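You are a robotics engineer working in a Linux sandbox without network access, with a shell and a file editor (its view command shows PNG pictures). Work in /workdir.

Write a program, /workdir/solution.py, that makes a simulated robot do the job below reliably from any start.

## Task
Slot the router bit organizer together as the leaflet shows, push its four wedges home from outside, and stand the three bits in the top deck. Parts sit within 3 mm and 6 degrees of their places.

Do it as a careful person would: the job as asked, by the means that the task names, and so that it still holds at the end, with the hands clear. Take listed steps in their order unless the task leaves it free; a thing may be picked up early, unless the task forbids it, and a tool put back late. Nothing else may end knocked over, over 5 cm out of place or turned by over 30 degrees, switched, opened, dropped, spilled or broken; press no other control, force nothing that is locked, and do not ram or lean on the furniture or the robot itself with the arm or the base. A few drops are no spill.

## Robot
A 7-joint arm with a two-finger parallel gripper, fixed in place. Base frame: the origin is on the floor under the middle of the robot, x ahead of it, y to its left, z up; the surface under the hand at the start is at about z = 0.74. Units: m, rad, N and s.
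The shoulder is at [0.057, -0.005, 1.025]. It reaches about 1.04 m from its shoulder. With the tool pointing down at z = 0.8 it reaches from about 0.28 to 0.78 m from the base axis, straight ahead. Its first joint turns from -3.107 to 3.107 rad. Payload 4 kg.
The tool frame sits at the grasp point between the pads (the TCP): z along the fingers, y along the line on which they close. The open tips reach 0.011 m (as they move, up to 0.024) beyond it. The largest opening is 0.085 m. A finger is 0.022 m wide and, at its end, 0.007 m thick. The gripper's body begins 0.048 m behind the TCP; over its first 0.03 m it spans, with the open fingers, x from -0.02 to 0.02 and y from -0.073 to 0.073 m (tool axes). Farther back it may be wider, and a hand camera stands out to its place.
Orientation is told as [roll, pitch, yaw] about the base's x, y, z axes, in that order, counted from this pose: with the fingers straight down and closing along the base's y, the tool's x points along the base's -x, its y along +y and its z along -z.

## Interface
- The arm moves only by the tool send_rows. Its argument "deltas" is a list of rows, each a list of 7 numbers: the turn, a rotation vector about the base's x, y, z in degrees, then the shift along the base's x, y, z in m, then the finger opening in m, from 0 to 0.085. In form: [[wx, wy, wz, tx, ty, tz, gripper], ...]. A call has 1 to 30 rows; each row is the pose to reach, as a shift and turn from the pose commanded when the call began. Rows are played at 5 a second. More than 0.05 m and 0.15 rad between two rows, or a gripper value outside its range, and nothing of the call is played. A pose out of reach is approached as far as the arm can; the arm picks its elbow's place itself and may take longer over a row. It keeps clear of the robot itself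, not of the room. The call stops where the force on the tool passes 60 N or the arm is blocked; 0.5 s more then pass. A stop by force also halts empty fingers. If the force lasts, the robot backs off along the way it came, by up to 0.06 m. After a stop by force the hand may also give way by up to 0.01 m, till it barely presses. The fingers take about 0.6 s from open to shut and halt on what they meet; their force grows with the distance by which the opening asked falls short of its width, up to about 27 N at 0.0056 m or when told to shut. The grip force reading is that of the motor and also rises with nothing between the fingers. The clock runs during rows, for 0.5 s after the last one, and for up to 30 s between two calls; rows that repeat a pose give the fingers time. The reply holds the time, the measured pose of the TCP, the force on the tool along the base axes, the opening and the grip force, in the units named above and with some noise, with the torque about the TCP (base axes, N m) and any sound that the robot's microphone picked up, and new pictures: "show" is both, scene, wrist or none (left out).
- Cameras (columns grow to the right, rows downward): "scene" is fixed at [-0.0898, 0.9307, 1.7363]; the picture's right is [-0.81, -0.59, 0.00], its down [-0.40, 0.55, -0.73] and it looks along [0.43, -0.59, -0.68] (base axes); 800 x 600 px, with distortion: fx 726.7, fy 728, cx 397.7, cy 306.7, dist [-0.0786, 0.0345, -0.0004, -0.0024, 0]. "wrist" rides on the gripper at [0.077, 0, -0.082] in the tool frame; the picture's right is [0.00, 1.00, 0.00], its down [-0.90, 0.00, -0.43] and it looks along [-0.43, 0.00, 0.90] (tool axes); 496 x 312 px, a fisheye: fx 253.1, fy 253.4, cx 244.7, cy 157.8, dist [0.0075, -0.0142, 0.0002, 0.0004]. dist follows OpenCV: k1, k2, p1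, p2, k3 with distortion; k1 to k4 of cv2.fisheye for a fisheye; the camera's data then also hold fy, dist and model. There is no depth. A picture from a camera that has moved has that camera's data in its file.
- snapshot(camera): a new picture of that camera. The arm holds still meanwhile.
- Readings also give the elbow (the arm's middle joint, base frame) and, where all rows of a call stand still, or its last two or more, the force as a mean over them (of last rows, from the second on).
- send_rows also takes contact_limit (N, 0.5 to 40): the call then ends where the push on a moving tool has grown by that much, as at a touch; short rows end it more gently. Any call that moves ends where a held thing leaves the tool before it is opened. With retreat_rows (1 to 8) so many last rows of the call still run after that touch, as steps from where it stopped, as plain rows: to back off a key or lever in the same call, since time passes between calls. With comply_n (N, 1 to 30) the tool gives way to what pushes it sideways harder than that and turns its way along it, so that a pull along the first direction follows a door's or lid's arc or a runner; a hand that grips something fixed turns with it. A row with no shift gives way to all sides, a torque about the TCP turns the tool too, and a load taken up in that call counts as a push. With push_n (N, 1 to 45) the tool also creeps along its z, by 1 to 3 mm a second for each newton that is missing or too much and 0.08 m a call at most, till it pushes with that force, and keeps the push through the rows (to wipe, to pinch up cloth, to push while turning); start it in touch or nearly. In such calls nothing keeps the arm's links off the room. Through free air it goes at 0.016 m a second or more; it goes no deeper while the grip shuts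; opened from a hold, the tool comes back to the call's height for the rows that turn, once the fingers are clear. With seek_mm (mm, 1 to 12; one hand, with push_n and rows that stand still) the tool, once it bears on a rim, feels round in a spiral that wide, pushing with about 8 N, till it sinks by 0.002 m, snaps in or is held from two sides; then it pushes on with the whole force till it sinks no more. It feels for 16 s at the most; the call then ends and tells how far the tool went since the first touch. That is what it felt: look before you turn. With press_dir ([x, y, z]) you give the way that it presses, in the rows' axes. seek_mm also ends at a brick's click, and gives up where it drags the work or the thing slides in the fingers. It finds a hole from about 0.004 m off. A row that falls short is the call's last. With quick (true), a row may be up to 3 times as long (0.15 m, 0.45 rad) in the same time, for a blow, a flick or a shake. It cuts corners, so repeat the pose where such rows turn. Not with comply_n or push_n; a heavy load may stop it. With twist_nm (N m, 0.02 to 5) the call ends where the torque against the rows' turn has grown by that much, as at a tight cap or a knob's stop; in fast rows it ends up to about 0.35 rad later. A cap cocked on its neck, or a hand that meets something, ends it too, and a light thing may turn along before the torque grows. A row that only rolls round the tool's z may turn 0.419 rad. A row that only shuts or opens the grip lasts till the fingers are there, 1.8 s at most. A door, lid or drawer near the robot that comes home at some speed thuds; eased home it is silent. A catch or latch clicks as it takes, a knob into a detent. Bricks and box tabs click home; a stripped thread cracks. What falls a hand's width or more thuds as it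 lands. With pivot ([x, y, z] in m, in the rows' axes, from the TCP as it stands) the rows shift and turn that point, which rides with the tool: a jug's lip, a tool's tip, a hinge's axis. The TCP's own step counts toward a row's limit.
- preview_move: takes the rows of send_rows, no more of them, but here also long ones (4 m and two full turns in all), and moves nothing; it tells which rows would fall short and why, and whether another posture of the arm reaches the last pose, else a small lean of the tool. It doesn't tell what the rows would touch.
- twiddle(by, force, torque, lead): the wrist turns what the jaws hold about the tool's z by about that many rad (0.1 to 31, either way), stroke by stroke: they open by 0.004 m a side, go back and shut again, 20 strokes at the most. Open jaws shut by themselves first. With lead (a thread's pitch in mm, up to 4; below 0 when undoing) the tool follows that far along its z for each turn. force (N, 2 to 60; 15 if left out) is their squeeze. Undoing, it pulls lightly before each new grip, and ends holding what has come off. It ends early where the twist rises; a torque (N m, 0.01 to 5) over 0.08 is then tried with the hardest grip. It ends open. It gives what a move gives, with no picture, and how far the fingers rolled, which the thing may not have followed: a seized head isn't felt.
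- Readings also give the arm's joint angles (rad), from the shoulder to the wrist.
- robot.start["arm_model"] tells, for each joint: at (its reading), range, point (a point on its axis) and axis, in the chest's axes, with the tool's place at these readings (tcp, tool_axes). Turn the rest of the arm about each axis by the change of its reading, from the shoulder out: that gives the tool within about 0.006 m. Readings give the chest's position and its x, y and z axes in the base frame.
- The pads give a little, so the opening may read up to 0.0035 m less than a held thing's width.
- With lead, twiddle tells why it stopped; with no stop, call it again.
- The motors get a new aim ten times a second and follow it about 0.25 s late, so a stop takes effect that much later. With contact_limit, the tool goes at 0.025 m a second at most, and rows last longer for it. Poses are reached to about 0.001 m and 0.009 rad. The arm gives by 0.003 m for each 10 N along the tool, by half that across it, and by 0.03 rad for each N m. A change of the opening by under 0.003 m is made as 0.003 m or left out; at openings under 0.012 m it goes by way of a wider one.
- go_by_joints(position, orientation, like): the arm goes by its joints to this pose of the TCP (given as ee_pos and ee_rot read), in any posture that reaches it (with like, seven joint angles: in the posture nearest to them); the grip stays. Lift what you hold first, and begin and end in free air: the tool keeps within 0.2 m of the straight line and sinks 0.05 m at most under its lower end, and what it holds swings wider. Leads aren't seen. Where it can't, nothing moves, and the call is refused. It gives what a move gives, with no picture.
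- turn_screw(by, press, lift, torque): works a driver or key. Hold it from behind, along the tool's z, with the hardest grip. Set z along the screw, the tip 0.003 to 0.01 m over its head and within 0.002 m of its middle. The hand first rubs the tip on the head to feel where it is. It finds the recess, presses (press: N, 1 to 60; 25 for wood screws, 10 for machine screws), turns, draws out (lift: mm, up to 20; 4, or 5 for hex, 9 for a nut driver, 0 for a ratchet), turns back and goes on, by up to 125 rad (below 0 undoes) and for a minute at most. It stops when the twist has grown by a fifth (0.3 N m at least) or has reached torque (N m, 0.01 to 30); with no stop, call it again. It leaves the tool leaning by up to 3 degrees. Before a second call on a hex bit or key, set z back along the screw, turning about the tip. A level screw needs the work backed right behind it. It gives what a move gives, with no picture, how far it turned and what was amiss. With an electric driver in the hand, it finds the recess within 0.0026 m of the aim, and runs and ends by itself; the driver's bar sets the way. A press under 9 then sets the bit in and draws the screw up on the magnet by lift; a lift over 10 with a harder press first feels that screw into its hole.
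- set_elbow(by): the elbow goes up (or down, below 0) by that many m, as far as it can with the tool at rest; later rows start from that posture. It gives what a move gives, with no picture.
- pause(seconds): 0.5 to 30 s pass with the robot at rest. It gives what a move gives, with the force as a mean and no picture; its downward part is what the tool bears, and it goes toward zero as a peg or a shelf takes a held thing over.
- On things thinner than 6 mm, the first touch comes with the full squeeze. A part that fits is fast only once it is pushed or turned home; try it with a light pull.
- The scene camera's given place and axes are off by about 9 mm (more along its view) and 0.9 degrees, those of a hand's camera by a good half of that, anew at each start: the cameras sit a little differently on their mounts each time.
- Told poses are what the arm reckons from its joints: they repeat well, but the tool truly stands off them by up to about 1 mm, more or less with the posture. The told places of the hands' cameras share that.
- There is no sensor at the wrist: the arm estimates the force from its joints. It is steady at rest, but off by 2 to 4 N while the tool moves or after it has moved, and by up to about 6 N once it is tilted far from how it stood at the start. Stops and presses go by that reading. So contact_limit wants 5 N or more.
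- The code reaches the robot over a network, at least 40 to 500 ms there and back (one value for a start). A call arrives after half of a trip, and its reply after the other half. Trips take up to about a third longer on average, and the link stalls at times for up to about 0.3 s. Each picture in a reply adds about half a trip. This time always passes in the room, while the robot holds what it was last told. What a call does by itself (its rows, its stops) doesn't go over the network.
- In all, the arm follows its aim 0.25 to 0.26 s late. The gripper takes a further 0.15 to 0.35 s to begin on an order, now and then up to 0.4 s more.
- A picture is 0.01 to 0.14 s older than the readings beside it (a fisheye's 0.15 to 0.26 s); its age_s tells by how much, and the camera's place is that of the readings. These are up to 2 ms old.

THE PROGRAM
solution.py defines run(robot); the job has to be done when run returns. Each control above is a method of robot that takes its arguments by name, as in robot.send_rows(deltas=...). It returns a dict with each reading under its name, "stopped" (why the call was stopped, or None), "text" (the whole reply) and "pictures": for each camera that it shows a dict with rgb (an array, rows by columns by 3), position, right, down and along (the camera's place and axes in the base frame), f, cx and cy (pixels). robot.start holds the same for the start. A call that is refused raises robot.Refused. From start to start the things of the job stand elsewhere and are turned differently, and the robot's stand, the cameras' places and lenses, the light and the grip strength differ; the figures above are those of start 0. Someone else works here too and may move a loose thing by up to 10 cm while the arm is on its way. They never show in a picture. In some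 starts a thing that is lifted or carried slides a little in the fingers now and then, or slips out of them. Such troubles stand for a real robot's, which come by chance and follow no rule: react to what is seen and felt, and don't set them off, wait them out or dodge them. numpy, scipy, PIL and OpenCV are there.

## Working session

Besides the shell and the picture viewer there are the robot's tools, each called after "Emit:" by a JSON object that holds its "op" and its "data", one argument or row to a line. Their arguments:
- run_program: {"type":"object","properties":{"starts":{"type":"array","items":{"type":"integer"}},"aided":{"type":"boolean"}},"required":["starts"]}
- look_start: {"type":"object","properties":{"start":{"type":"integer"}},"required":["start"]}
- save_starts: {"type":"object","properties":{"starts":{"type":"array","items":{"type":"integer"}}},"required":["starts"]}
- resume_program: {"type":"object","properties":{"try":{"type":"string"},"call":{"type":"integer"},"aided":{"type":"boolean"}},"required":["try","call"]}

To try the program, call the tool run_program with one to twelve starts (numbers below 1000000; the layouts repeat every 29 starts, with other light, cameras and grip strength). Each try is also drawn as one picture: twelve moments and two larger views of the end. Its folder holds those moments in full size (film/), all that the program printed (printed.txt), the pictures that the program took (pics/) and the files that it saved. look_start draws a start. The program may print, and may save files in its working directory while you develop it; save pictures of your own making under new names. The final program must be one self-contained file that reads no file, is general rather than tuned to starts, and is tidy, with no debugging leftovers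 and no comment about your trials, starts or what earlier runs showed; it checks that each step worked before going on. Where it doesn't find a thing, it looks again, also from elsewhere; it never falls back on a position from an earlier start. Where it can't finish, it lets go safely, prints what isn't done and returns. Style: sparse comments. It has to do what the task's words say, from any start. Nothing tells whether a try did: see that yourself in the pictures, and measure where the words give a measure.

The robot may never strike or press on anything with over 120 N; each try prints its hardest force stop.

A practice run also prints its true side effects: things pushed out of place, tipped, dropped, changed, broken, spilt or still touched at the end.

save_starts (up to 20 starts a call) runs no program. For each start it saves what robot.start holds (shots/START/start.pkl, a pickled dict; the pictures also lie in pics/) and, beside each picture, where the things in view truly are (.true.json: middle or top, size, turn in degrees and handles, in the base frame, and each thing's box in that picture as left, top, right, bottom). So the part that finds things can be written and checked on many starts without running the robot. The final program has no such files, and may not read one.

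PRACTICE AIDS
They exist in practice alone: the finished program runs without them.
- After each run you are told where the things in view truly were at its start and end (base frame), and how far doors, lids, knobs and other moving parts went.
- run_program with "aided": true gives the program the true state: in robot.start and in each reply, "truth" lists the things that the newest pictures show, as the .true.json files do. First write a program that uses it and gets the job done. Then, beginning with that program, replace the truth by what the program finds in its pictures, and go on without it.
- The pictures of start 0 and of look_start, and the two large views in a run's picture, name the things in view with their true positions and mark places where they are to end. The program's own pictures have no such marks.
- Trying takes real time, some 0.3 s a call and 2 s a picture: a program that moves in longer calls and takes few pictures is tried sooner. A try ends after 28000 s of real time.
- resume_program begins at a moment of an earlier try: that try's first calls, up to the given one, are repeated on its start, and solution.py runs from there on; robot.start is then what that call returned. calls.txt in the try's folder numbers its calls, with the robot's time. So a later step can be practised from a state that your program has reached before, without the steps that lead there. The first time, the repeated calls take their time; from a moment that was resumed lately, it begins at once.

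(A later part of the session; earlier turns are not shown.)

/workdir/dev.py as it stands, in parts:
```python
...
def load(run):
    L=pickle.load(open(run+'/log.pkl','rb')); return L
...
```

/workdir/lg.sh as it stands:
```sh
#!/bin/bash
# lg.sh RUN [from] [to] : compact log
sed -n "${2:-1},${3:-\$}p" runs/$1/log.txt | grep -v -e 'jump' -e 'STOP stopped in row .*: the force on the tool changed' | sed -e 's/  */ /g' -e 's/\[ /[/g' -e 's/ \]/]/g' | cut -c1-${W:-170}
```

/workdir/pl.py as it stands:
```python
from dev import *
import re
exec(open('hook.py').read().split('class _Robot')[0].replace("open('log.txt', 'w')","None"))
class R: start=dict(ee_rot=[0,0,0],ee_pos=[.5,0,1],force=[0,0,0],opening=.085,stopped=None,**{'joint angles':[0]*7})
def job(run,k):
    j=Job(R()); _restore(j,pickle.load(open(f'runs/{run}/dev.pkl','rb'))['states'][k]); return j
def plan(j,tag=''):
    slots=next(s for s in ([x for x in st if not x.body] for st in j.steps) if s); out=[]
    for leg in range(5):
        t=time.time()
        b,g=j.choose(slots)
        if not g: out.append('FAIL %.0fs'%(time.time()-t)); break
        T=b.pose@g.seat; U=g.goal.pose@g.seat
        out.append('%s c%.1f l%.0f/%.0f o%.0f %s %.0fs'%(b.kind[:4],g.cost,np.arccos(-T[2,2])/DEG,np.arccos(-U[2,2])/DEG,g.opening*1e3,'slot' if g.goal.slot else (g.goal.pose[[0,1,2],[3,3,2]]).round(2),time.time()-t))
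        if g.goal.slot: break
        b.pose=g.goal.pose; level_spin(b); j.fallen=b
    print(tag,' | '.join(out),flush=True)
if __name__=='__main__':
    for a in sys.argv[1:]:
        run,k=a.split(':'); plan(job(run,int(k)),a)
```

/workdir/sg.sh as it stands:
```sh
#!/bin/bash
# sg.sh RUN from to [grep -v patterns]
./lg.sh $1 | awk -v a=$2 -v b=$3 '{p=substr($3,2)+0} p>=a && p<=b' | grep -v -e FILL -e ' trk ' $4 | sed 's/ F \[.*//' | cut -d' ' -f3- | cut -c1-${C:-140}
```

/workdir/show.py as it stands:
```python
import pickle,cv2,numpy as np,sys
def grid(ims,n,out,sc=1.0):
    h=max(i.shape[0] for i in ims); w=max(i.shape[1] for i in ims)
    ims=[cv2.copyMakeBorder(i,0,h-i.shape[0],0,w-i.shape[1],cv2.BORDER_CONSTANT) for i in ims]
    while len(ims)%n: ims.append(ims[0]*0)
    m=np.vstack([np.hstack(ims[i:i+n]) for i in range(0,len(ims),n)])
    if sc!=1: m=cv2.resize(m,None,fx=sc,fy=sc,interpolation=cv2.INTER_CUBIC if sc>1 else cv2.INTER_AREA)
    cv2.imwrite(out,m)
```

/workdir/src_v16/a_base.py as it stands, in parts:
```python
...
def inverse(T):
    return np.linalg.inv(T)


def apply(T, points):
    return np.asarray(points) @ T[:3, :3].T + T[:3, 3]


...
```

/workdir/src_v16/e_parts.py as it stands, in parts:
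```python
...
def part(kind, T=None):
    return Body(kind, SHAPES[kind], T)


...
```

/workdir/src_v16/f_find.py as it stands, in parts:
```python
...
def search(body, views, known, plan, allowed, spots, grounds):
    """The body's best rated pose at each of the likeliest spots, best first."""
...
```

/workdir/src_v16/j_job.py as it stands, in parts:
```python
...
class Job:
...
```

Emit:
{"op": "resume_program", "data": {
  "try": "018_start61",
  "call": 357,
  "aided": true
}}

```text
start 61: the program ran to its end; ended at 732 s after 17 calls; force stops 0; side effects: bits cheek0 is still touched; picture: runs/019_start61/film.png
truly, at the start (base frame, m): organizer floor middle [0.506, 0.112, 0.748], turned -166.0 degrees; stepped cheek middle [0.441, 0.295, 0.798], turned -90.0 degrees; stepped cheek middle [0.441, 0.355, 0.798], turned -90.0 degrees; notched rail middle [0.471, 0.509, 0.758], turned 148.0 degrees; drilled deck middle [0.311, -0.181, 0.746], turned 98.0 degrees; locking wedge middle [0.482, -0.162, 0.75], turned -32.0 degrees; locking wedge middle [0.635, -0.276, 0.75], turned 23.0 degrees; drilled deck middle [0.39, -0.25, 0.746], turned -91.0 degrees; locking wedge middle [0.463, -0.101, 0.752], turned 65.0 degrees; locking wedge middle [0.465, -0.336, 0.75], turned -49.0 degrees; red router bit middle [0.416, -0.081, 0.764], turned 27.0 degrees; yellow router bit middle [0.611, -0.02, 0.765], turned -75.0 degrees; blue router bit middle [0.654, -0.316, 0.766], turned -100.0 degrees; leaflet middle [0.786, 0.02, 0.873], turned -96.0 degrees
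truly, at the end (base frame, m): organizer floor middle [0.505, 0.113, 0.749], turned -166.0 degrees; stepped cheek middle [0.579, 0.135, 0.798], turned -166.0 degrees; stepped cheek middle [0.433, 0.099, 0.801], turned -166.0 degrees; notched rail middle [0.493, 0.164, 0.773], turned -166.0 degrees; drilled deck middle [0.516, 0.084, 0.831], turned -166.0 degrees; locking wedge middle [0.641, 0.117, 0.746], turned 6.0 degrees; locking wedge middle [0.635, -0.276, 0.75], turned 23.0 degrees; drilled deck middle [0.5, 0.141, 0.797], turned 14.0 degrees; locking wedge middle [0.426, 0.122, 0.815], turned -166.0 degrees; locking wedge middle [0.576, 0.159, 0.811], turned 14.0 degrees; red router bit middle [0.416, -0.081, 0.764], turned 27.0 degrees; yellow router bit middle [0.611, -0.02, 0.765], turned -75.0 degrees; blue router bit middle [0.654, -0.316, 0.766], turned -100.0 degrees; leaflet middle [0.786, 0.02, 0.873], turned -96.0 degrees
[[ 0.982  0.117  0.148  0.646]
 [ 0.119 -0.993 -0.008  0.119]
 [ 0.145  0.026 -0.989  0.798]
 [ 0.     0.     0.     1.   ]]
0 [0.646 0.119 0.796] [-0.5 -1.1  2.5] [0.23 0.11 0.37] None
1 [0.647 0.119 0.794] [-0.3 -1.3  3.5] [0.3  0.18 0.39] None
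2 [0.646 0.119 0.792] [-0.8 -0.9  2.2] [0.2  0.08 0.4 ] None
3 [0.647 0.119 0.79 ] [-0.6 -0.5  1.8] [0.18 0.08 0.38] None
4 [0.647 0.119 0.788] [-0.4 -0.5  1.5] [0.13 0.1  0.35] None
5 [0.648 0.119 0.786] [-1.5 -0.6  1.9] [ 0.07 -0.07  0.3 ] None
6 [0.648 0.119 0.784] [-1.  -0.3  2.2] [0.02 0.   0.34] None
7 [0.648 0.119 0.782] [-1.1 -0.5  1.9] [ 0.1  -0.04  0.26] None
8 [0.649 0.118 0.78 ] [-0.1 -0.2  2. ] [0.04 0.13 0.25] None
9 [0.649 0.119 0.779] [-0.9 -0.9  3.9] [0.1  0.19 0.25] None
10 [0.649 0.119 0.778] [-0.8 -0.7  6.2] [-0.01  0.37  0.31] None
11 [0.65  0.119 0.777] [-0.2 -0.8  8.2] [-0.02  0.49  0.31] None
12 [0.651 0.119 0.776] [-0.1 -0.5  9.9] [-0.12  0.6   0.31] None
13 [0.651 0.119 0.776] [-0.3 -1.3 11.5] [-0.07  0.69  0.34] None
14 [0.651 0.119 0.776] [-0.7 -1.6 14.2] [0.02 0.81 0.29] None
```

```bash
cd /workdir; cat > q1.py <<'E'
from dev import *
from pl import *
d=pickle.load(open('runs/018_start61/dev.pkl','rb')); L=d['looks'][133]
j=Job(R())
bodies=[part(s.kind,np.array(T)) for s,T in zip(j.slots,L['slots']) if T is not None]
H=np.array([[ 0.982,0.117,0.148,0.649],[ 0.119,-0.993,-0.008,0.1185],[ 0.145,0.026,-0.989,0.780],[0,0,0,1]])
for name,H in (('contact',H),('ok',L['hand'])):
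  print(name)
  for b in bodies:
    P=apply(inverse(H),b.cloud)*1e3
    P=P[(P[:,0]>-70)&(abs(P[:,1])<60)&(P[:,2]<-70)]
    if len(P):
        for z in range(-70,-125,-5):
            Q=P[(P[:,2]<z)&(P[:,2]>=z-5)]
            if len(Q): k=np.hypot(Q[:,0],Q[:,1]).argmin(); print(' ',b.kind,z,Q[k].round(1),np.hypot(*Q[k,:2]).round(1))
E
python q1.py; ls runs/019_start61/ runs/019_start61/pics | head -20
```

```text
contact
  cheek -70 [-49.4   7.8 -73.4] 50.0
  cheek -75 [-48.8   7.9 -77.5] 49.4
  cheek -80 [-48.3   7.1 -81.6] 48.8
ok
  cheek -70 [-55.    4.4 -74.9] 55.2
  cheek -75 [-54.7   4.5 -78.3] 54.8
  cheek -80 [-54.1   4.9 -83.8] 54.3
  cheek -85 [-53.7   5.  -87.9] 53.9
  cheek -90 [-53.3   5.2 -92. ] 53.5
  deck -70 [-32.    3.7 -71.8] 32.2
  deck -75 [-58.2 -11.9 -75. ] 59.4
runs/019_start61/:
calls.txt
film
film.png
pics
printed.txt
solution.py

runs/019_start61/pics:
419_scene.json
419_scene.png
420_wrist.json
420_wrist.png
```

```bash
cd /workdir; ls runs/019_start61/film; python -c "
import cv2,glob,numpy as np
a=cv2.imread('runs/019_start61/pics/419_scene.png'); print(a.shape)
fs=sorted(glob.glob('runs/019_start61/film/*')); print([(f,cv2.imread(f).shape) for f in fs[-3:]])
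cv2.imwrite('v/a.jpg',cv2.resize(a,None,fx=1.5,fy=1.5))"
```

```text
00_0s.png
01_23s.png
02_93s.png
03_119s.png
04_148s.png
05_188s.png
06_249s.png
07_312s.png
08_388s.png
09_490s.png
10_652s.png
11_732s.png
(600, 800, 3)
[('runs/019_start61/film/09_490s.png', (400, 640, 3)), ('runs/019_start61/film/10_652s.png', (400, 640, 3)), ('runs/019_start61/film/11_732s.png', (400, 640, 3))]
```

View /workdir/runs/019_start61/film.png

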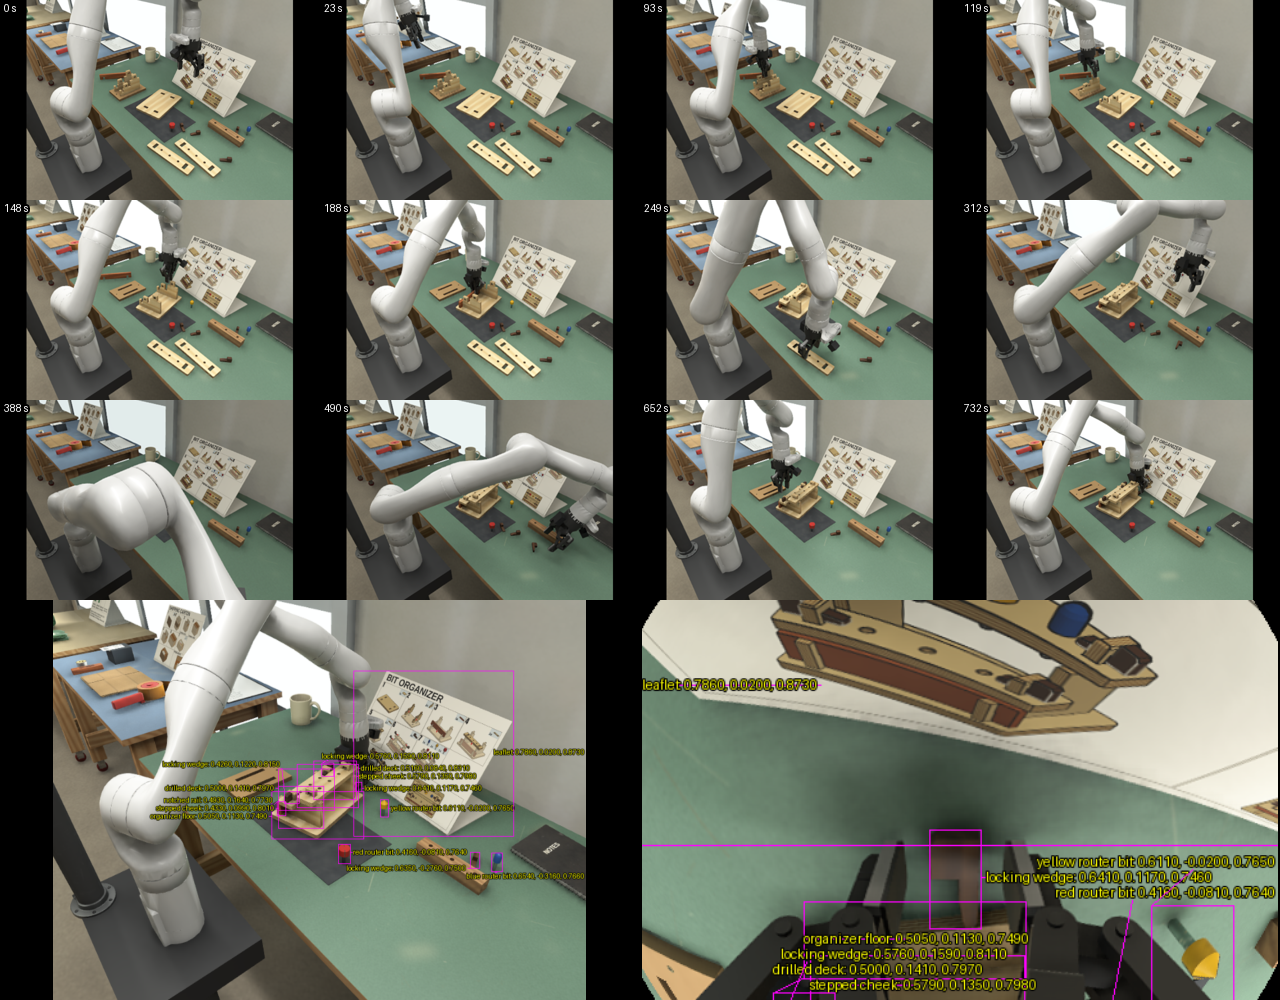

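```bash
cd /workdir; ./sg.sh 018_start61 66 73; echo; ./sg.sh 018_start61 143 146;  echo; ./sg.sh 018_start59 124 127; echo; ./sg.sh 018_start62 109 112;echo; ./sg.sh 018_start62 121 125
```

```text
p66 take wedge [344. -425. 746.] cost 11.7 lean 45 open 36/30 seat [13. 21.7 35.7] -> aside
p67 conf s [0.72 0.84 0.79 0.]
p67 confirm True [-0.31 0.27 2.11 0.65 -0.63 0.09] z 740.3
p68 conf s [0.7 0.95 0.84 0.]
p68 confirm True [-0.12 0.37 1.16 -0.38 0.61 -0.05] z 740.8
p69 conf s [0.64 0.58 0.86 0.]
p69 confirm True [-0.16 -0.39 -0.66 0.17 1.64 -0.18] z 740.3
p69 took False opening 36.0
p69 take wedge [342. -426. 746.] cost 11.8 lean 46 open 36/30 seat [13. 21.8 35.8] -> aside
p70 conf s [0.61 0.77 0.81 0.]
p70 confirm True [0.31 0.04 -1.66 0.17 -1.58 -0.1] z 740.3
p71 conf s [0.65 0.75 0.86 0.]
p71 confirm True [-0.1 -0.19 -0.05 0.24 0.05 -0.33] z 739.9
p72 conf s [0.7 0.84 0.89 0.]
p72 confirm True [0.16 0.13 0.1 0.55 0.21 -0.45] z 739.6
p72 took False opening 36.0
p72 take wedge [343. -425. 746.] cost 13.1 lean 32 open 36/30 seat [13. 23.3 27.5] -> aside
p73 conf s [0.64 0.58 0.81 0.]
p73 confirm True [-4.16 -0.15 0.8 -0.95 20.04 0.91] z 740.2
p73 took False opening 85.3
p73 take wedge [343. -425. 746.] cost 11.9 lean 38 open 36/30 seat [13. 22.8 31.5] -> aside

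p143 take wedge [592. 276. 746.] cost 11.7 lean 45 open 36/30 seat [13. -21.7 35.7] -> aside
p144 conf s [0.66 0.69 0.86 0.]
p144 confirm True [0.2 -0.12 1.17 -0.28 -0.39 0.12] z 740.0
p145 conf s [0.7 0.86 0.88 0.]
p145 confirm True [0.05 -0.19 -0.06 -0.17 0.32 0.35] z 740.0
p146 conf s [0.69 0.85 0.91 0.]
p146 confirm True [-0. -0.39 0.19 -0.35 0.41 0.41] z 740.1
p146 took False opening 36.0
p146 take wedge [591. 277. 746.] cost 11.8 lean 39 open 36/30 seat [13. -22.7 31.4] -> aside

p124 take wedge [-68. 632. 747.] cost 11.2 lean 45 open 36/30 seat [13. -21.7 35.7] -> aside
p125 conf s [0.69 0.81 0.86 0.]
p125 confirm True [0.17 0.12 1.29 -0.37 -1.54 -0.35] z 740.7
p126 conf s [0.68 0.88 0.86 0.]
p126 confirm True [0.11 0.28 0.03 -0.52 0.08 0.23] z 740.3
p127 conf s [0.64 0.68 0.9 0.]
p127 confirm True [-0.05 -0.1 -0.1 -0.4 0.29 0.19] z 740.2
p127 took False opening 36.0
p127 take wedge [-67. 632. 746.] cost 11.4 lean 39 open 36/30 seat [13. -22.9 31.5] -> aside

p109 track True [0.3 0.88 0.17 0.14 0.02 -0.]
p109 refind wedge True [302. 294. 747.] [-0.01 0.98 0.18]
p109 take wedge [302. 294. 747.] cost 14.2 lean 50 open 61/55 seat [0. 14.4 29.] -> aside
p110 conf s [0.66 0.81 0.85 0.]
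p110 confirm True [1.93 -1. -0.06 0.46 -2.26 2.05] z 738.2
p111 conf s [0.64 0.78 0.89 0.]
p111 confirm True [-0.25 -0.97 -0.58 1.11 -0.77 1.31] z 736.6
p112 conf s [0.51 0.55 0.89 0.]
p112 confirm True [-0.13 -0.11 0.08 0.88 0.57 0.05] z 736.5
p112 took False opening 61.6
p112 take wedge [303. 295. 745.] cost 18.8 lean 45 open 61/55 seat [0. 17.5 26.9] -> aside

p121 take wedge [80. 473. 746.] cost 11.6 lean 38 open 36/30 seat [13. 22.8 31.5] -> aside
p122 conf s [0.67 0.84 0.71 0.]
p122 confirm True [-0.03 0.07 1.71 -0.06 -0.74 0.12] z 740.6
p123 conf s [0.71 0.95 0.71 0.]
p123 confirm True [0.14 0.31 0.5 -0.15 0.5 -0.25] z 740.9
p124 conf s [0.61 0.82 0.64 0.]
p124 confirm True [0.14 0.11 0.41 0.09 -0.03 0.04] z 741.0
p124 took False opening 36.1
p124 take wedge [82. 475. 747.] cost 13.2 lean 45 open 36/30 seat [13. 21.7 35.7] -> aside
p125 conf s [0.52 0.52 0.8 10.]
p125 confirm True [0.26 -0.19 -0.05 0.27 19.6 0.12] z 740.8
p125 took False opening 85.1
p125 take wedge [79. 477. 747.] cost 12.6 lean 30 open 36/30 seat [13. 23.4 27.5] -> aside
```

```bash
cd /workdir; cat > gs.py <<'E'
import glob,re,sys,collections
S=collections.defaultdict(list)
for d in sorted(glob.glob('runs/0*_start*')):
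    if d[5:8]<sys.argv[1]: continue
    try: L=open(d+'/log.txt').read().split('\n')
    except: continue
    cur=None
    for l in L:
        m=re.search(r'p(\d+) +take (.*?) \[.*cost ([\d.]+) lean (\d+) open (\d+)/(\d+) seat \[(.*?)\] -> (.*)',l)
        if m: cur=m; nf=0
        if 'confirm False' in l: nf=1
        m=re.search(r'p(\d+) +took (\w+) opening ([\d.]+)',l)
        if m and cur:
            n=int(m[1])-int(cur[1]); seat=[float(x) for x in cur[7].split()]
            r='ok' if m[2]=='True' else 'moved' if float(m[3])>80 and not nf else 'noconf' if nf else 'reach' if n==2 else 'close' if n==3 else 'held' if n==4 else '?'
            S[(cur[2],int(cur[5])//6*6,int(cur[4])//15*15)].append((r,d[5:],cur[1],seat))
            cur=None
for k in sorted(S):
    c=collections.Counter(r for r,*_ in S[k]); bad=[x[1][:3]+'_'+x[1][9:]+':p'+x[2] for x in S[k] if x[0] in('reach','close','held')]
    if bad or len(sys.argv)>2: print(k,dict(c),bad[:5])
E
python gs.py 014
```

```text
('blue bit', 18, 30) {'close': 1} ['014_15:p131']
('blue bit', 30, 0) {'ok': 45, 'noconf': 24, 'reach': 1} ['018_62:p184']
('blue bit', 30, 45) {'close': 1, 'noconf': 1, 'ok': 4} ['014_12:p164']
('deck', 60, 0) {'ok': 89, 'noconf': 4, 'reach': 1} ['017_57:p45']
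('rail', 18, 30) {'ok': 3, 'noconf': 1, 'reach': 1} ['018_63:p83']
('wedge', 30, 0) {'ok': 171, 'held': 2, 'noconf': 11} ['016_13:p67', '016_19:p62']
('wedge', 36, 0) {'ok': 12, 'reach': 9} ['018_61:p113', '018_61:p115', '018_61:p117', '018_61:p119', '018_61:p121']
('wedge', 36, 30) {'ok': 7, 'noconf': 3, 'moved': 1, 'close': 1} ['018_62:p121']
('wedge', 36, 45) {'ok': 1, 'close': 4, 'moved': 1} ['018_59:p124', '018_61:p66', '018_61:p69', '018_61:p143']
('wedge', 60, 45) {'close': 1, 'noconf': 1} ['018_62:p109']
('yellow bit', 36, 30) {'?': 1, 'close': 1, 'noconf': 2} ['014_17:p203']
('yellow bit', 36, 45) {'noconf': 4, 'close': 2, 'ok': 1} ['014_17:p166', '014_17:p183']
```

```bash
cd /workdir; cat src/b_shapes.py | sed -n 60,142p; cat src/e_parts.py
```

```text
    def edges(self, eye):
        sight = eye - self.points
        seen = ((sight * self.normals).sum(1) > 0) | ((sight * self.others).sum(1) > 0)
        return self.points[seen], self.tangents[seen]

    def _inside(self, q):
        cell = np.round((q[..., :2] - self.low[:2]) / self.CELL).astype(int)
        rows, columns = self.solid.shape
        return self.solid[cell[..., 1].clip(0, rows - 1), cell[..., 0].clip(0, columns - 1)]

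    def hides(self, points, eye):
        a = points[:, self.axes]
        d = eye[self.axes] - a
        d[np.abs(d) < 1e-9] = 1e-9
        skin = 0.1 * MM
        t0, t1 = (self.low + skin - a) / d, (self.high - skin - a) / d
        enter = np.maximum(np.minimum(t0, t1).max(1), 0.4 * MM / np.linalg.norm(d, axis=1))
        leave = np.minimum(np.maximum(t0, t1).min(1), 1)
        hit = enter < leave
        if hit.any():
            t = enter[hit, None] + (leave - enter)[hit, None] * np.linspace(0, 1, 20) ** 1.5
            hit[hit] = self._inside(a[hit, None] + t[..., None] * d[hit, None]).any(1)
        return hit


def block(x, y, z):
    return Prism([(x[0], y[0]), (x[1], y[0]), (x[1], y[1]), (x[0], y[1])], [], (0, 1, 2), *z, spacing=6.0)


class Turned:
    """A solid of revolution about z, from (radius, height) pairs in mm, rising."""

    def __init__(self, profile):
        self.profile = np.array(profile, float) * MM
        reach = self.profile[:, 0].max()
        self.corners = np.array(list(itertools.product((-reach, reach), (-reach, reach), self.profile[[0, -1], 1])))
        levels = np.r_[self.profile[:, 1], np.arange(*self.profile[[0, -1], 1], 3 * MM)]
        radii = np.r_[self.profile[:, 0], np.interp(levels[len(self.profile):], *self.profile.T[::-1])]
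        self.cloud = np.array([(x, y, z) for r, z in zip(radii, levels) for x, y in circle(0, 0, r)])

    def edges(self, eye):
        points, tangents = [], []
        away, toward = np.hypot(*eye[:2]) + 1e-9, np.arctan2(eye[1], eye[0])
        steps = np.diff(self.profile, axis=0)
        normals = unit(steps)[:, ::-1] * [1, -1]
        for (r0, z0), (dr, dz), (nr, nz) in zip(self.profile, steps, normals):
            n = max(1, int(np.hypot(dr, dz) / (2 * MM)))
            for t in (np.arange(n) + 0.5) / n:
                r, z = r0 + t * dr, z0 + t * dz
                grazing = (r - nz * (eye[2] - z) / nr) / away if abs(nr) > 0.05 else 2
                if abs(grazing) < 0.9:
                    for a in toward + np.arccos(grazing) * np.array([1, -1]):
                        points.append((r * np.cos(a), r * np.sin(a), z))
                        tangents.append(unit(np.array([dr * np.cos(a), dr * np.sin(a), dz])))
        for (r, z), before, after in zip(self.profile[1:], normals, normals[1:]):
            for a in np.linspace(0, 2 * np.pi, max(12, int(r * 2500)), endpoint=False):
                facing = [nr * (away * np.cos(a - toward) - r) + nz * (eye[2] - z) > 0 for nr, nz in (before, after)]
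                if facing[0] != facing[1] or (facing[0] and before @ after < 0.5):
                    points.append((r * np.cos(a), r * np.sin(a), z))
                    tangents.append((-np.sin(a), np.cos(a), 0))
        return np.reshape(points, (-1, 3)), np.reshape(tangents, (-1, 3))

    def hides(self, points, eye):
        steps = np.geomspace(1.0, 60, 24)[None, :, None] * MM
        q = points[:, None] + steps * unit(eye - points)[:, None]
        radius = np.interp(q[..., 2], self.profile[:, 1], self.profile[:, 0], left=0, right=0)
        return (np.hypot(q[..., 0], q[..., 1]) < radius - 0.3 * MM).any(1)


class Placed:
    """A solid at a pose within its body."""

    def __init__(self, solid, T):
        self.solid, self.pose, self.back = solid, T, inverse(T)
        self.corners, self.cloud = apply(T, solid.corners), apply(T, solid.cloud)

    def edges(self, eye):
        points, tangents = self.solid.edges(apply(self.back, eye))
        return apply(self.pose, points), tangents @ self.pose[:3, :3].T

    def hides(self, points, eye):
        return self.solid.hides(apply(self.back, points), apply(self.back, eye))


# ---------------------------------------------------------------- the kit (mm)

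TABLE = 0.74
CHEEK_X, RAIL_Y = 75.0, -52.75
POSTS = [(-28.4, 36.0), (31.0, 70.0)]


def peg(middle, width, foot, end):
    """Outline of a chamfered tenon or post, from its foot round its end and back."""
    side = np.sign(end - foot)
    half = [(width / 2, foot), (width / 2, end - 2 * side), (width / 2 - 2, end)]
    return [(middle + side * y, z) for y, z in half] + [(middle - side * y, z) for y, z in half[::-1]]


def notch(middle, edge, depth):
    side = np.sign(edge - depth)
    return [(middle + side * y, z) for y, z in [(6.5, edge), (6.5, depth), (-6.5, depth), (-6.5, edge)]]


SHANK = Turned([(0, 0), (4, 0), (4, 28), (0, 28)])
SHAPES = {
    'floor': [Prism(rectangle(0, 0, 218, 148, 8),
                    [rectangle(x, y, 13, 25) for x in (-CHEEK_X, CHEEK_X) for y in (-32, 32)], (0, 1, 2), -12, 0)],
    'cheek': [Prism([(-69.5, 0), *peg(-32, 24, 0, -11), *peg(32, 24, 0, -11), (61.5, 0), (61.5, 70),
                     *peg(31, 26, 70, 100), (1.6, 70), (1.6, 36), *peg(-28.4, 26, 36, 66), *notch(RAIL_Y, 36, 18),
                     (-69.5, 36)], [rectangle(y, z + 16.2, 13, 9.8) for y, z in POSTS], (1, 2, 0), -6, 6)],
    'rail': [Prism([(-100, 0), *notch(-CHEEK_X, 0, 17.5), *notch(CHEEK_X, 0, 17.5), (100, 0), (100, 35), (-100, 35)],
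                   [], (0, 2, 1), -6, 6)],
    'deck': [Prism(rectangle(0, 0, 208, 46, 5), [rectangle(x, 0, 13, 27) for x in (-CHEEK_X, CHEEK_X)]
                   + [circle(x, 0, 4.5) for x in (-42, 0, 42)], (0, 1, 2), 0, 12)],
    'wedge': [Prism([(-21.6, 0), (21.6, 0), (21.6, 20), (4.3, 20), (4.3, 8.8), (-8, 8.7), (-21.6, 5.8)],
                    [], (0, 2, 1), -5.8, 5.8, spacing=2)],
    'red bit': [SHANK, Turned([(0, 27.8), (12.5, 27.8), (12.5, 44), (0, 44)])],
    'yellow bit': [SHANK, Turned([(0, 27.5), (9.4, 27.5), (9.4, 40.4), (1, 50), (0, 50)])],
    'blue bit': [SHANK, Turned([(0, 27.5), (7.9, 27.5), (7.9, 44), (7.3, 46.8), (5.6, 49.4), (3, 51), (0, 51.6)])],
    'rack': [Prism(rectangle(0, 0, 110, 181), [], (0, 1, 2), 0, 14, spacing=5)],
    'block': [Prism(rectangle(0, 0, 166, 32), [], (0, 1, 2), 0, 30, spacing=4)],
    'leaflet': [Prism([(-96, 2), (54, 2), (54, 264)], [], (1, 2, 0), -210, 210, spacing=8)],
}


def part(kind, T=None):
    return Body(kind, SHAPES[kind], T)


BITS = ['red bit', 'yellow bit', 'blue bit']
HALF_TURNS = [np.eye(4), turn(EZ, np.pi)]
SYMMETRIES = {'rail': HALF_TURNS, 'deck': HALF_TURNS + [T @ shift(z=12 * MM) @ turn(EX, np.pi) for T in HALF_TURNS],
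              **{bit: [turn(EZ, a * DEG) for a in range(0, 360, 15)] for bit in BITS}}


class Slot:
    """A part's place on the floor plate, the way it goes in and the parts it bears on.

    `rims` tells how far short of its place the part can be caught, and how it must then be swayed (x, y, yaw).
    """

    def __init__(self, name, kind, position, rims, parents=(), yaw=0.0, way=-EZ, seat=0.0, left=0.0):
        self.name, self.kind, self.parents = name, kind, parents
        self.place = flat(*np.array(position) * MM, yaw)
        self.rims = [(depth * MM, np.array(axes)) for depth, *axes in rims]
        self.way, self.travel, self.seat = np.array(way, float), self.rims[0][0], seat * MM
        self.left, self.body = left * MM, None


def leaflet_steps():
    """The slots in the leaflet's order; those of one step may go in any order."""
    cheeks = [Slot(f'{side} cheek', 'cheek', (x, 0, 0), [(11, EX)]) for side, x in (('left', -CHEEK_X), ('right', CHEEK_X))]
    rail = Slot('rail', 'rail', (0, RAIL_Y, 0.5), [(35.5, EX), (18, EY, 11 * EZ)], cheeks)
    levels = list(zip(('lower', 'top'), POSTS))
    decks = [Slot(f'{level} deck', 'deck', (0, y, z), [(30, EX)], cheeks) for level, (y, z) in levels]
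    wedges = [[Slot(f'{level} wedge of the {cheek.name}', 'wedge', (side * (CHEEK_X + 2), y, z + 12), [(26, EY)],
                    [cheek], yaw=(side < 0) * np.pi, way=-side * EX, left=15) for cheek, side in zip(cheeks, (-1, 1))]
              for level, (y, z) in levels]
    bits = [Slot(kind, kind, (x, POSTS[1][0], POSTS[1][1] + 12 - 28), [(28, EX, EY), (6, EX)], decks[1:], seat=28)
            for kind, x in zip(BITS, (-42, 0, 42))]
    return [cheeks, [rail], decks[:1], decks[1:], *wedges, bits]
```

```bash
cd /workdir; ./sg.sh 018_start63 83 108; python rv.py 018_start63 "[83,84,90,91,96,101,106,107]" 4 0.9; grep -B3 -A3 REFUSED runs/018_start59/log.txt | cut -c1-260
```

```text
p83 track True [0.1 0.74 0.38 -0.12 0.15 0.1]
p83 hunt s 0.73
p83 refind rail True [414. 79. 757.] [-0.08 0.99 0.1]
p83 take rail [414. 79. 757.] cost 14.8 lean 32 open 23/30 seat [90.8 22.9 12.1] -> aside
p84 conf s [0.84 0.9 0.96 0.]
p84 confirm True [-0.38 0.34 0.65 -0.06 0.11 -0.09] z 741.7
p85 conf s [0.83 0.9 0.96 0.]
p85 confirm True [-0.08 -0.12 -0.17 -0.14 0.11 -0.11] z 741.4
p85 took False opening 22.8
p85 take rail [414. 78. 758.] cost 17.8 lean 32 open 23/30 seat [90.8 22.9 12.1] -> aside
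p86 conf s [0.85 0.9 0.96 0.]
p86 confirm True [-0.13 -0.2 0.37 -0.21 -0.29 -0.01] z 741.3
p87 conf s [0.84 0.9 0.96 0.]
p87 confirm True [-0.09 0.28 0.01 0.08 -0.12 0.18] z 741.9
p88 conf s [0.69 0.8 0.96 0.]
p88 confirm True [0.08 0.1 -0.05 -0.02 0.01 0.03] z 742.0
p89 gripped d [-0.42 0.77 -0.28 0.23 -0.23 -0.69] s 0.71
p89 took True opening 18.8
p90 inhand d [-0.54 0. -0.06 0. 0.02 0.] s [0.83 0.83]
p90 take rail [446. 373. 774.] cost 0.1 lean 0 open 30/24 seat [28. 0. 34.5] -> rail
p91 conf s [0.75 0.81 0.92 0.]
p91 confirm True [-2.69 1.2 -0.32 0.57 0.03 0.45] z 755.5
p92 conf s [0.49 0.12 0.95 0.]
p92 confirm False [0. -0. -0. 0. 0. 0.] z 755.5
p95 track True [0.66 1.57 0.45 -0.03 0.03 -0.18]
p95 hunt s 0.71
p95 refind rail True [445. 370. 772.] [-0.01 -0. 1.]
p95 took False opening 84.8
p95 take rail [445. 370. 772.] cost 0.1 lean 0 open 30/24 seat [28. 0. 34.5] -> rail
p96 conf s [0.75 0.8 0.92 0.]
p96 confirm True [-0.14 0.25 0.12 0.37 0.46 0.06] z 753.2
p97 conf s [0.43 0.01 0.94 0.]
p97 confirm False [0. 0. 0. 0. 0. 0.] z 753.2
p100 track True [0.3 0.32 -0.35 -0.05 -0.09 -0.01]
p100 hunt s 0.71
p100 refind rail True [445. 370. 772.] [0. 0. 1.]
p100 took False opening 84.8
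p100 take rail [445. 370. 772.] cost 0.1 lean 0 open 30/24 seat [-28. 0. 34.5] -> rail
p101 conf s [0.76 0.81 0.91 0.]
p101 confirm True [0.09 0.1 0.06 -0.21 -0.45 0.07] z 753.4
p102 conf s [0.45 0.12 0.95 0.]
p102 confirm False [-0. 0. 0. 0. 0. 0.] z 753.4
p105 track True [-0.07 0.17 0.1 0.08 0.02 -0.02]
p105 hunt s 0.7
p105 refind rail True [445. 370. 772.] [0. 0. 1.]
p105 took False opening 84.8
p105 take rail [445. 370. 772.] cost 0.1 lean 0 open 30/24 seat [-28. 0. 34.5] -> rail
p106 conf s [0.79 0.91 0.92 0.]
p106 confirm True [-0.23 -0.2 -0.04 -0.27 -0.42 0.04] z 753.3
p107 conf s [0.61 0.44 0.94 0.]
p107 confirm True [-0.06 0.2 0.23 -0.07 0.19 -0.05] z 753.8
p108 conf s [0.76 0.76 0.95 0.]
p108 confirm True [-0.34 0.03 0.28 -0.02 0.1 -0.01] z 754.3
458 c226 p83   confirm True [-0.1   0.12 -0.05 -0.02 -0.07  0.08] z 739.5
460 c228 p84    gripped d [-0.34  0.52  0.48  0.06 -0.02 -0.09] s 0.85 F [-0.7 -0.5  2.5]
461 c229 p84  took True opening 18.4
466 c230 p84 REFUSED go_by_joints it found no way there; nothing moved
468 c232 p85    inhand d [-0.86  0.   -0.47  0.    0.18  0.  ] s [0.85 0.85] F [-1.1  1.7 -0.7]
476 c236 p85 FILL 12 ['rail']
476 c236 p85  take rail [113. 573. 772.] cost 0.0 lean 0 open 30/24 seat [28.   0.  34.5] -> rail
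```

View /workdir/v/a.jpg

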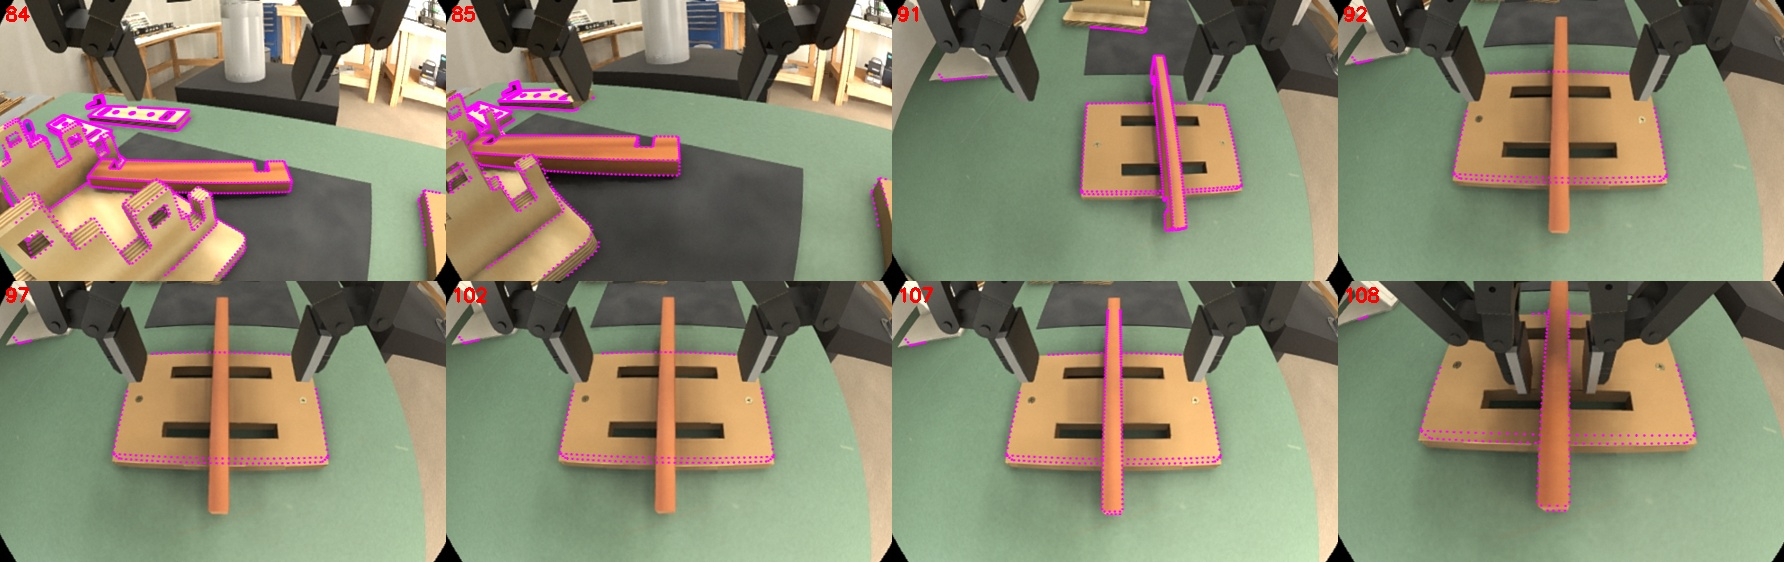

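```bash
cd /workdir; cat src/d_fit.py; cat rv.py
```

```text
# ---------------------------------------------------------------- fitting shapes to edges

class Body:
    def __init__(self, kind, solids, T=None):
        self.kind, self.solids = kind, solids
        self.pose = np.eye(4) if T is None else T
        corners = np.vstack([s.corners for s in solids])
        self.low, self.high = corners.min(0), corners.max(0)
        self.missed, self.doubts = [], 0

    @property
    def middle(self):
        return apply(self.pose, (self.low + self.high) / 2)

    @property
    def radius(self):
        return np.linalg.norm(self.high - self.low) / 2

    @property
    def cloud(self):
        return apply(self.pose, np.vstack([s.cloud for s in self.solids]))

    def at(self, T):
        return Body(self.kind, self.solids, T)

    def hides(self, points, eye):
        sight = unit(points - eye)
        near = np.linalg.norm(np.cross(sight, self.middle - eye), axis=1) < self.radius
        hit = np.zeros(len(points), bool)
        if near.any():
            back = inverse(self.pose)
            local, eye = apply(back, points[near]), apply(back, eye)
            hit[near] = np.any([s.hides(local, eye) for s in self.solids], 0)
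        return hit


def moved(A, B, body):
    """How far the body's farthest corner lies between two of its poses."""
    corners = np.array([body.low, body.high])[CORNERS, [0, 1, 2]]
    if body.kind in BITS:
        corners = corners * EZ
    return np.linalg.norm(apply(A, corners) - apply(B, corners), axis=1).max()


def group(bodies):
    """One rigid body in the frame of the first."""
    back = inverse(bodies[0].pose)
    return Body(bodies[0].kind, [Placed(s, back @ b.pose) for b in bodies for s in b.solids], bodies[0].pose)


def unhidden(view, points, others):
    seen = view.within(view.project(points))
    eye = view.pose[:3, 3]
    for other in [*others, *view.covers]:
        if seen.any():
            seen[seen] = ~other.hides(points[seen], eye)
    return seen


def outline(body, view, others=()):
    """The body's visible edge points (own frame), their pixels and the edges' normals in the picture."""
    eye = apply(inverse(body.pose), view.pose[:3, 3])
    points, tangents = (np.concatenate(c) for c in zip(*[s.edges(eye) for s in body.solids]))
    seen = unhidden(view, apply(body.pose, points), [body] + [o for o in others if o is not body])
    points, tangents = points[seen], tangents[seen]
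    uv = view.project(apply(body.pose, points))
    along = view.project(apply(body.pose, points + tangents * MM)) - uv
    length = np.linalg.norm(along, axis=1)
    keep = length > 0.3 * np.median(length) if len(length) else length > 0
    return points[keep], uv[keep], unit(along[keep])[:, ::-1] * [1, -1]


def room_between(uv, normals):
    """For each edge point, how far off the next parallel edge runs (px)."""
    _, near = cKDTree(uv).query(uv, min(14, len(uv)))
    offset = uv[near] - uv[:, None]
    across = np.abs((offset * normals[:, None]).sum(-1))
    parallel = np.abs((normals[near] * normals[:, None]).sum(-1)) > 0.9
    beside = (np.linalg.norm(offset, axis=-1) ** 2 - across ** 2 < 16) & (across > 0.4)
    return np.where(parallel & beside, across, 20).min(1)


def edge_profiles(view, uv, normals, reach):
    """Strength of the picture's edges along each normal, and their step in brightness."""
    offsets = np.arange(-reach - 1, reach + 1.01, 0.5)
    line = uv[:, None] + offsets[None, :, None] * normals[:, None]
    side = normals[:, None, ::-1] * [1, -1]
    colour = sum(view.sample(line + side * s) for s in (-1, 0, 1)) / 3
    slope = colour[:, 2:] - colour[:, :-2]
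    light = slope.mean(-1)
    strength = np.sqrt(light ** 2 + 3 * ((slope - light[..., None]) ** 2).sum(-1))
    return offsets[1:-1], strength, light


def find_edges(view, uv, normals, reach):
    offsets, strength, light = edge_profiles(view, uv, normals, np.ceil(reach.max() * 2) / 2)
    mid = strength[:, 1:-1]
    off = np.abs(offsets[1:-1]) / reach[:, None]
    peak = (mid >= strength[:, :-2]) & (mid > strength[:, 2:]) & (mid > 2.0) & (off < 1)
    score = np.where(peak, np.sqrt(mid) * np.exp(-off ** 2), 0)
    k, rows = score.argmax(1) + 1, np.arange(len(uv))
    a, b, c = strength[rows, k - 1], strength[rows, k], strength[rows, k + 1]
    offset = offsets[k] + 0.25 * (a - c) / np.minimum(a - 2 * b + c, -1e-6)
    found = score.max(1) > 0
    return np.where(found, offset, 0), np.where(found, b, 0), light[rows, k]


class Fit:
    """Moves bodies, and on request the cameras' mount, until their edges lie on those in the views.

    `spreads` holds each body's prior standard deviations (own frame: shifts, then turns) about its anchor.
    """
    SHAKE = np.r_[[0.25 * MM] * 3, [0.03 * DEG] * 3, 0.4]

    def __init__(self, bodies, spreads, views, others=(), mount_spreads=None, reaches=(5, 3, 2, 1.5), anchors=None):
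        self.bodies, self.views, self.others = bodies, views, [*bodies, *others]
        self.first = anchors or [b.pose for b in bodies]
        self.mount = views[0].mount
        self.first_mount = self.mount.copy()
        self.shaken = np.zeros((len(views), 7))
        self.calibrating = mount_spreads is not None
        self.prior = np.diag(np.r_[np.ravel(spreads), mount_spreads if self.calibrating else np.full(6, 1e-7),
                                   np.tile(self.SHAKE, len(views))] ** -2.0)
        for reach in reaches:
            self._measure(reach)
            for k in range(3):
                self._step(max(0.5, reach / (2.0 + k)))
        self._judge()

    def _camera(self, j):
        return self.views[j].pose @ twist(self.shaken[j])

    def _measure(self, reach):
        self.marks = []
        for (i, body), (j, view) in itertools.product(enumerate(self.bodies), enumerate(self.views)):
            points, uv, normals = outline(body, view, self.others)
            if len(points) < 6:
                continue
            uv, J, index = self._slopes(i, j, points, normals)
            doubt = np.sqrt(J ** 2 @ (1 / np.diag(self.prior)[index[:-1]]))
            offset, strength, light = find_edges(view, uv, normals, np.minimum(reach, 1 + 2.2 * doubt))
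            room = room_between(uv, normals)
            noise = np.sqrt(0.3 ** 2 + (2.5 / (strength + 1e-3)) ** 2 + np.where(room < 4.5, room / 2.5, 0) ** 2)
            # Neighbouring points of one edge share their errors.
            noise = noise * max(1.0, (len(points) / 25) ** 0.35)
            self.marks.append((i, j, points, uv + offset[:, None] * normals, normals, noise, strength,
                               np.tanh(light / 30)))

    def _slopes(self, i, j, points, normals):
        """The points' pixels, how these move along the normals with the unknowns, and which unknowns those are."""
        seat = inverse(self._camera(j)) @ self.bodies[i].pose
        q = apply(seat, points)
        uv = self.views[j].pixels(q)
        slope = np.stack([((self.views[j].pixels(q + e * 1e-5) - uv) * normals).sum(1) / 1e-5 for e in np.eye(3)], 1)
        own = slope @ seat[:3, :3]
        camera = -np.c_[slope, np.cross(q, slope)]
        n = 6 * len(self.bodies)
        index = np.r_[6 * i:6 * i + 6, n:n + 6, n + 6 + 7 * j:n + 13 + 7 * j]
        return uv, np.c_[own, np.cross(points, own), camera, camera], index

    def _misses(self, mark):
        i, j, points, target, normals, _, _, glare = mark
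        uv, J, index = self._slopes(i, j, points, normals)
        return ((uv - target) * normals).sum(1) - glare * self.shaken[j, 6], np.c_[J, -glare], index

    def _step(self, tolerance):
        n = 6 * len(self.bodies)
        state = np.r_[np.ravel([untwist(inverse(T) @ b.pose) for T, b in zip(self.first, self.bodies)]),
                      self.mount - self.first_mount, self.shaken.ravel()]
        H, g = self.prior.copy(), self.prior @ state
        for mark in self.marks:
            miss, J, index = self._misses(mark)
            weight = (1 + (miss / tolerance) ** 2) ** -2 / mark[5] ** 2
            H[np.ix_(index, index)] += J.T @ (J * weight[:, None])
            g[index] += J.T @ (miss * weight)
        scale = np.diag(H) ** -0.5
        change = -scale * np.linalg.solve(H * np.outer(scale, scale), scale * g)
        for i, body in enumerate(self.bodies):
            body.pose = body.pose @ twist(change[6 * i:6 * i + 6])
        if self.calibrating:
            self.mount += change[n:n + 6]
        self.shaken += change[n + 6:].reshape(-1, 7)

    def _judge(self):
        """Per body and view: the edge points in sight, those on a clear edge, and their share.

        `weakest` is that share in the worst direction; `clarity` is its mean over directions, graded by the misses.
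        """
        self.sighted, self.matched, self.weakest, self.clarity = np.zeros((4, len(self.bodies), len(self.views)))
        for mark in self.marks:
            index, normals, strength, miss = mark[:2], mark[4], mark[6], self._misses(mark)[0]
            good = (np.abs(miss) < 1.0) & (strength > 3.5)
            grades = np.exp(-(miss / 0.8) ** 2) * np.minimum(strength / 5, 1)
            shares = [np.linalg.solve(normals.T @ normals + np.eye(2), normals.T * weights @ normals)
                      for weights in (good, grades)]
            self.sighted[index], self.matched[index] = len(good), good.sum()
            self.weakest[index], self.clarity[index] = np.linalg.eigvals(shares[0]).real.min(), shares[1].trace() / 2

    def mean(self, shares, missing=4, views=slice(None)):
        """The first body's shares over the views, as if some more of its points had matched nothing."""
        return (shares * self.sighted)[0, views].sum() / (self.sighted[0, views].sum() + missing)
from dev import *
def run_views(run):
    D=pickle.load(open(f'runs/{run}/dev.pkl','rb')); F=[f for f in sorted(glob.glob(f'runs/{run}/pics/*wrist.png'),key=lambda f:int(f.split('/')[-1].split('_')[0]))][-len(D['looks']):]
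    return D,F
def get(D,F,i,nxt=True):
    l=D['looks'][i]; p=json.load(open(F[i][:-3]+'json')); p['rgb']=cv2.imread(F[i])[:,:,::-1].copy()
    n=D['looks'][min(i+1,len(F)-1)] if nxt else l
    v=View(p,np.array(n['mount'])); v.hand=l['hand']
    v.covers=[hand_body(v.hand,l['opening'],bool(l['held']))]; v.tints=tints(v,np.array(l['colour']))
    kinds=[s.kind for st in leaflet_steps() for s in st]
    built=([part('floor',np.array(n['floor']))] if n['floor'] else [])+[part(k,np.array(T)) for k,T in zip(kinds,n['slots']) if T]
    loose=[part(k,np.array(T)) for k,T in n['loose']]; sc=[part(k,np.array(T)) for k,T in n['scenery']]
    h=n['held'] if l['held'] and n['held'] else l['held']; held=[part(h[0],v.hand@np.array(h[1]))] if h else []
    return v,built,loose,sc,held
if __name__=='__main__':
    D,F=run_views(sys.argv[1]); ims=[]; sc=float(sys.argv[4]) if len(sys.argv)>4 else 1; raw=len(sys.argv)>5
    for i in eval(sys.argv[2]):
        v,a,b,c,d=get(D,F,i); im=overlay(v,a+b+c+d,sc=sc,crop=False) if not raw else cv2.resize(v.rgb[::-1,::-1,::-1],None,fx=sc,fy=sc,interpolation=cv2.INTER_CUBIC); cv2.putText(im,str(i+1),(5,20),0,.6,(0,0,255),2); ims.append(im)
    grid(ims,int(sys.argv[3]),'v/a.jpg')
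```

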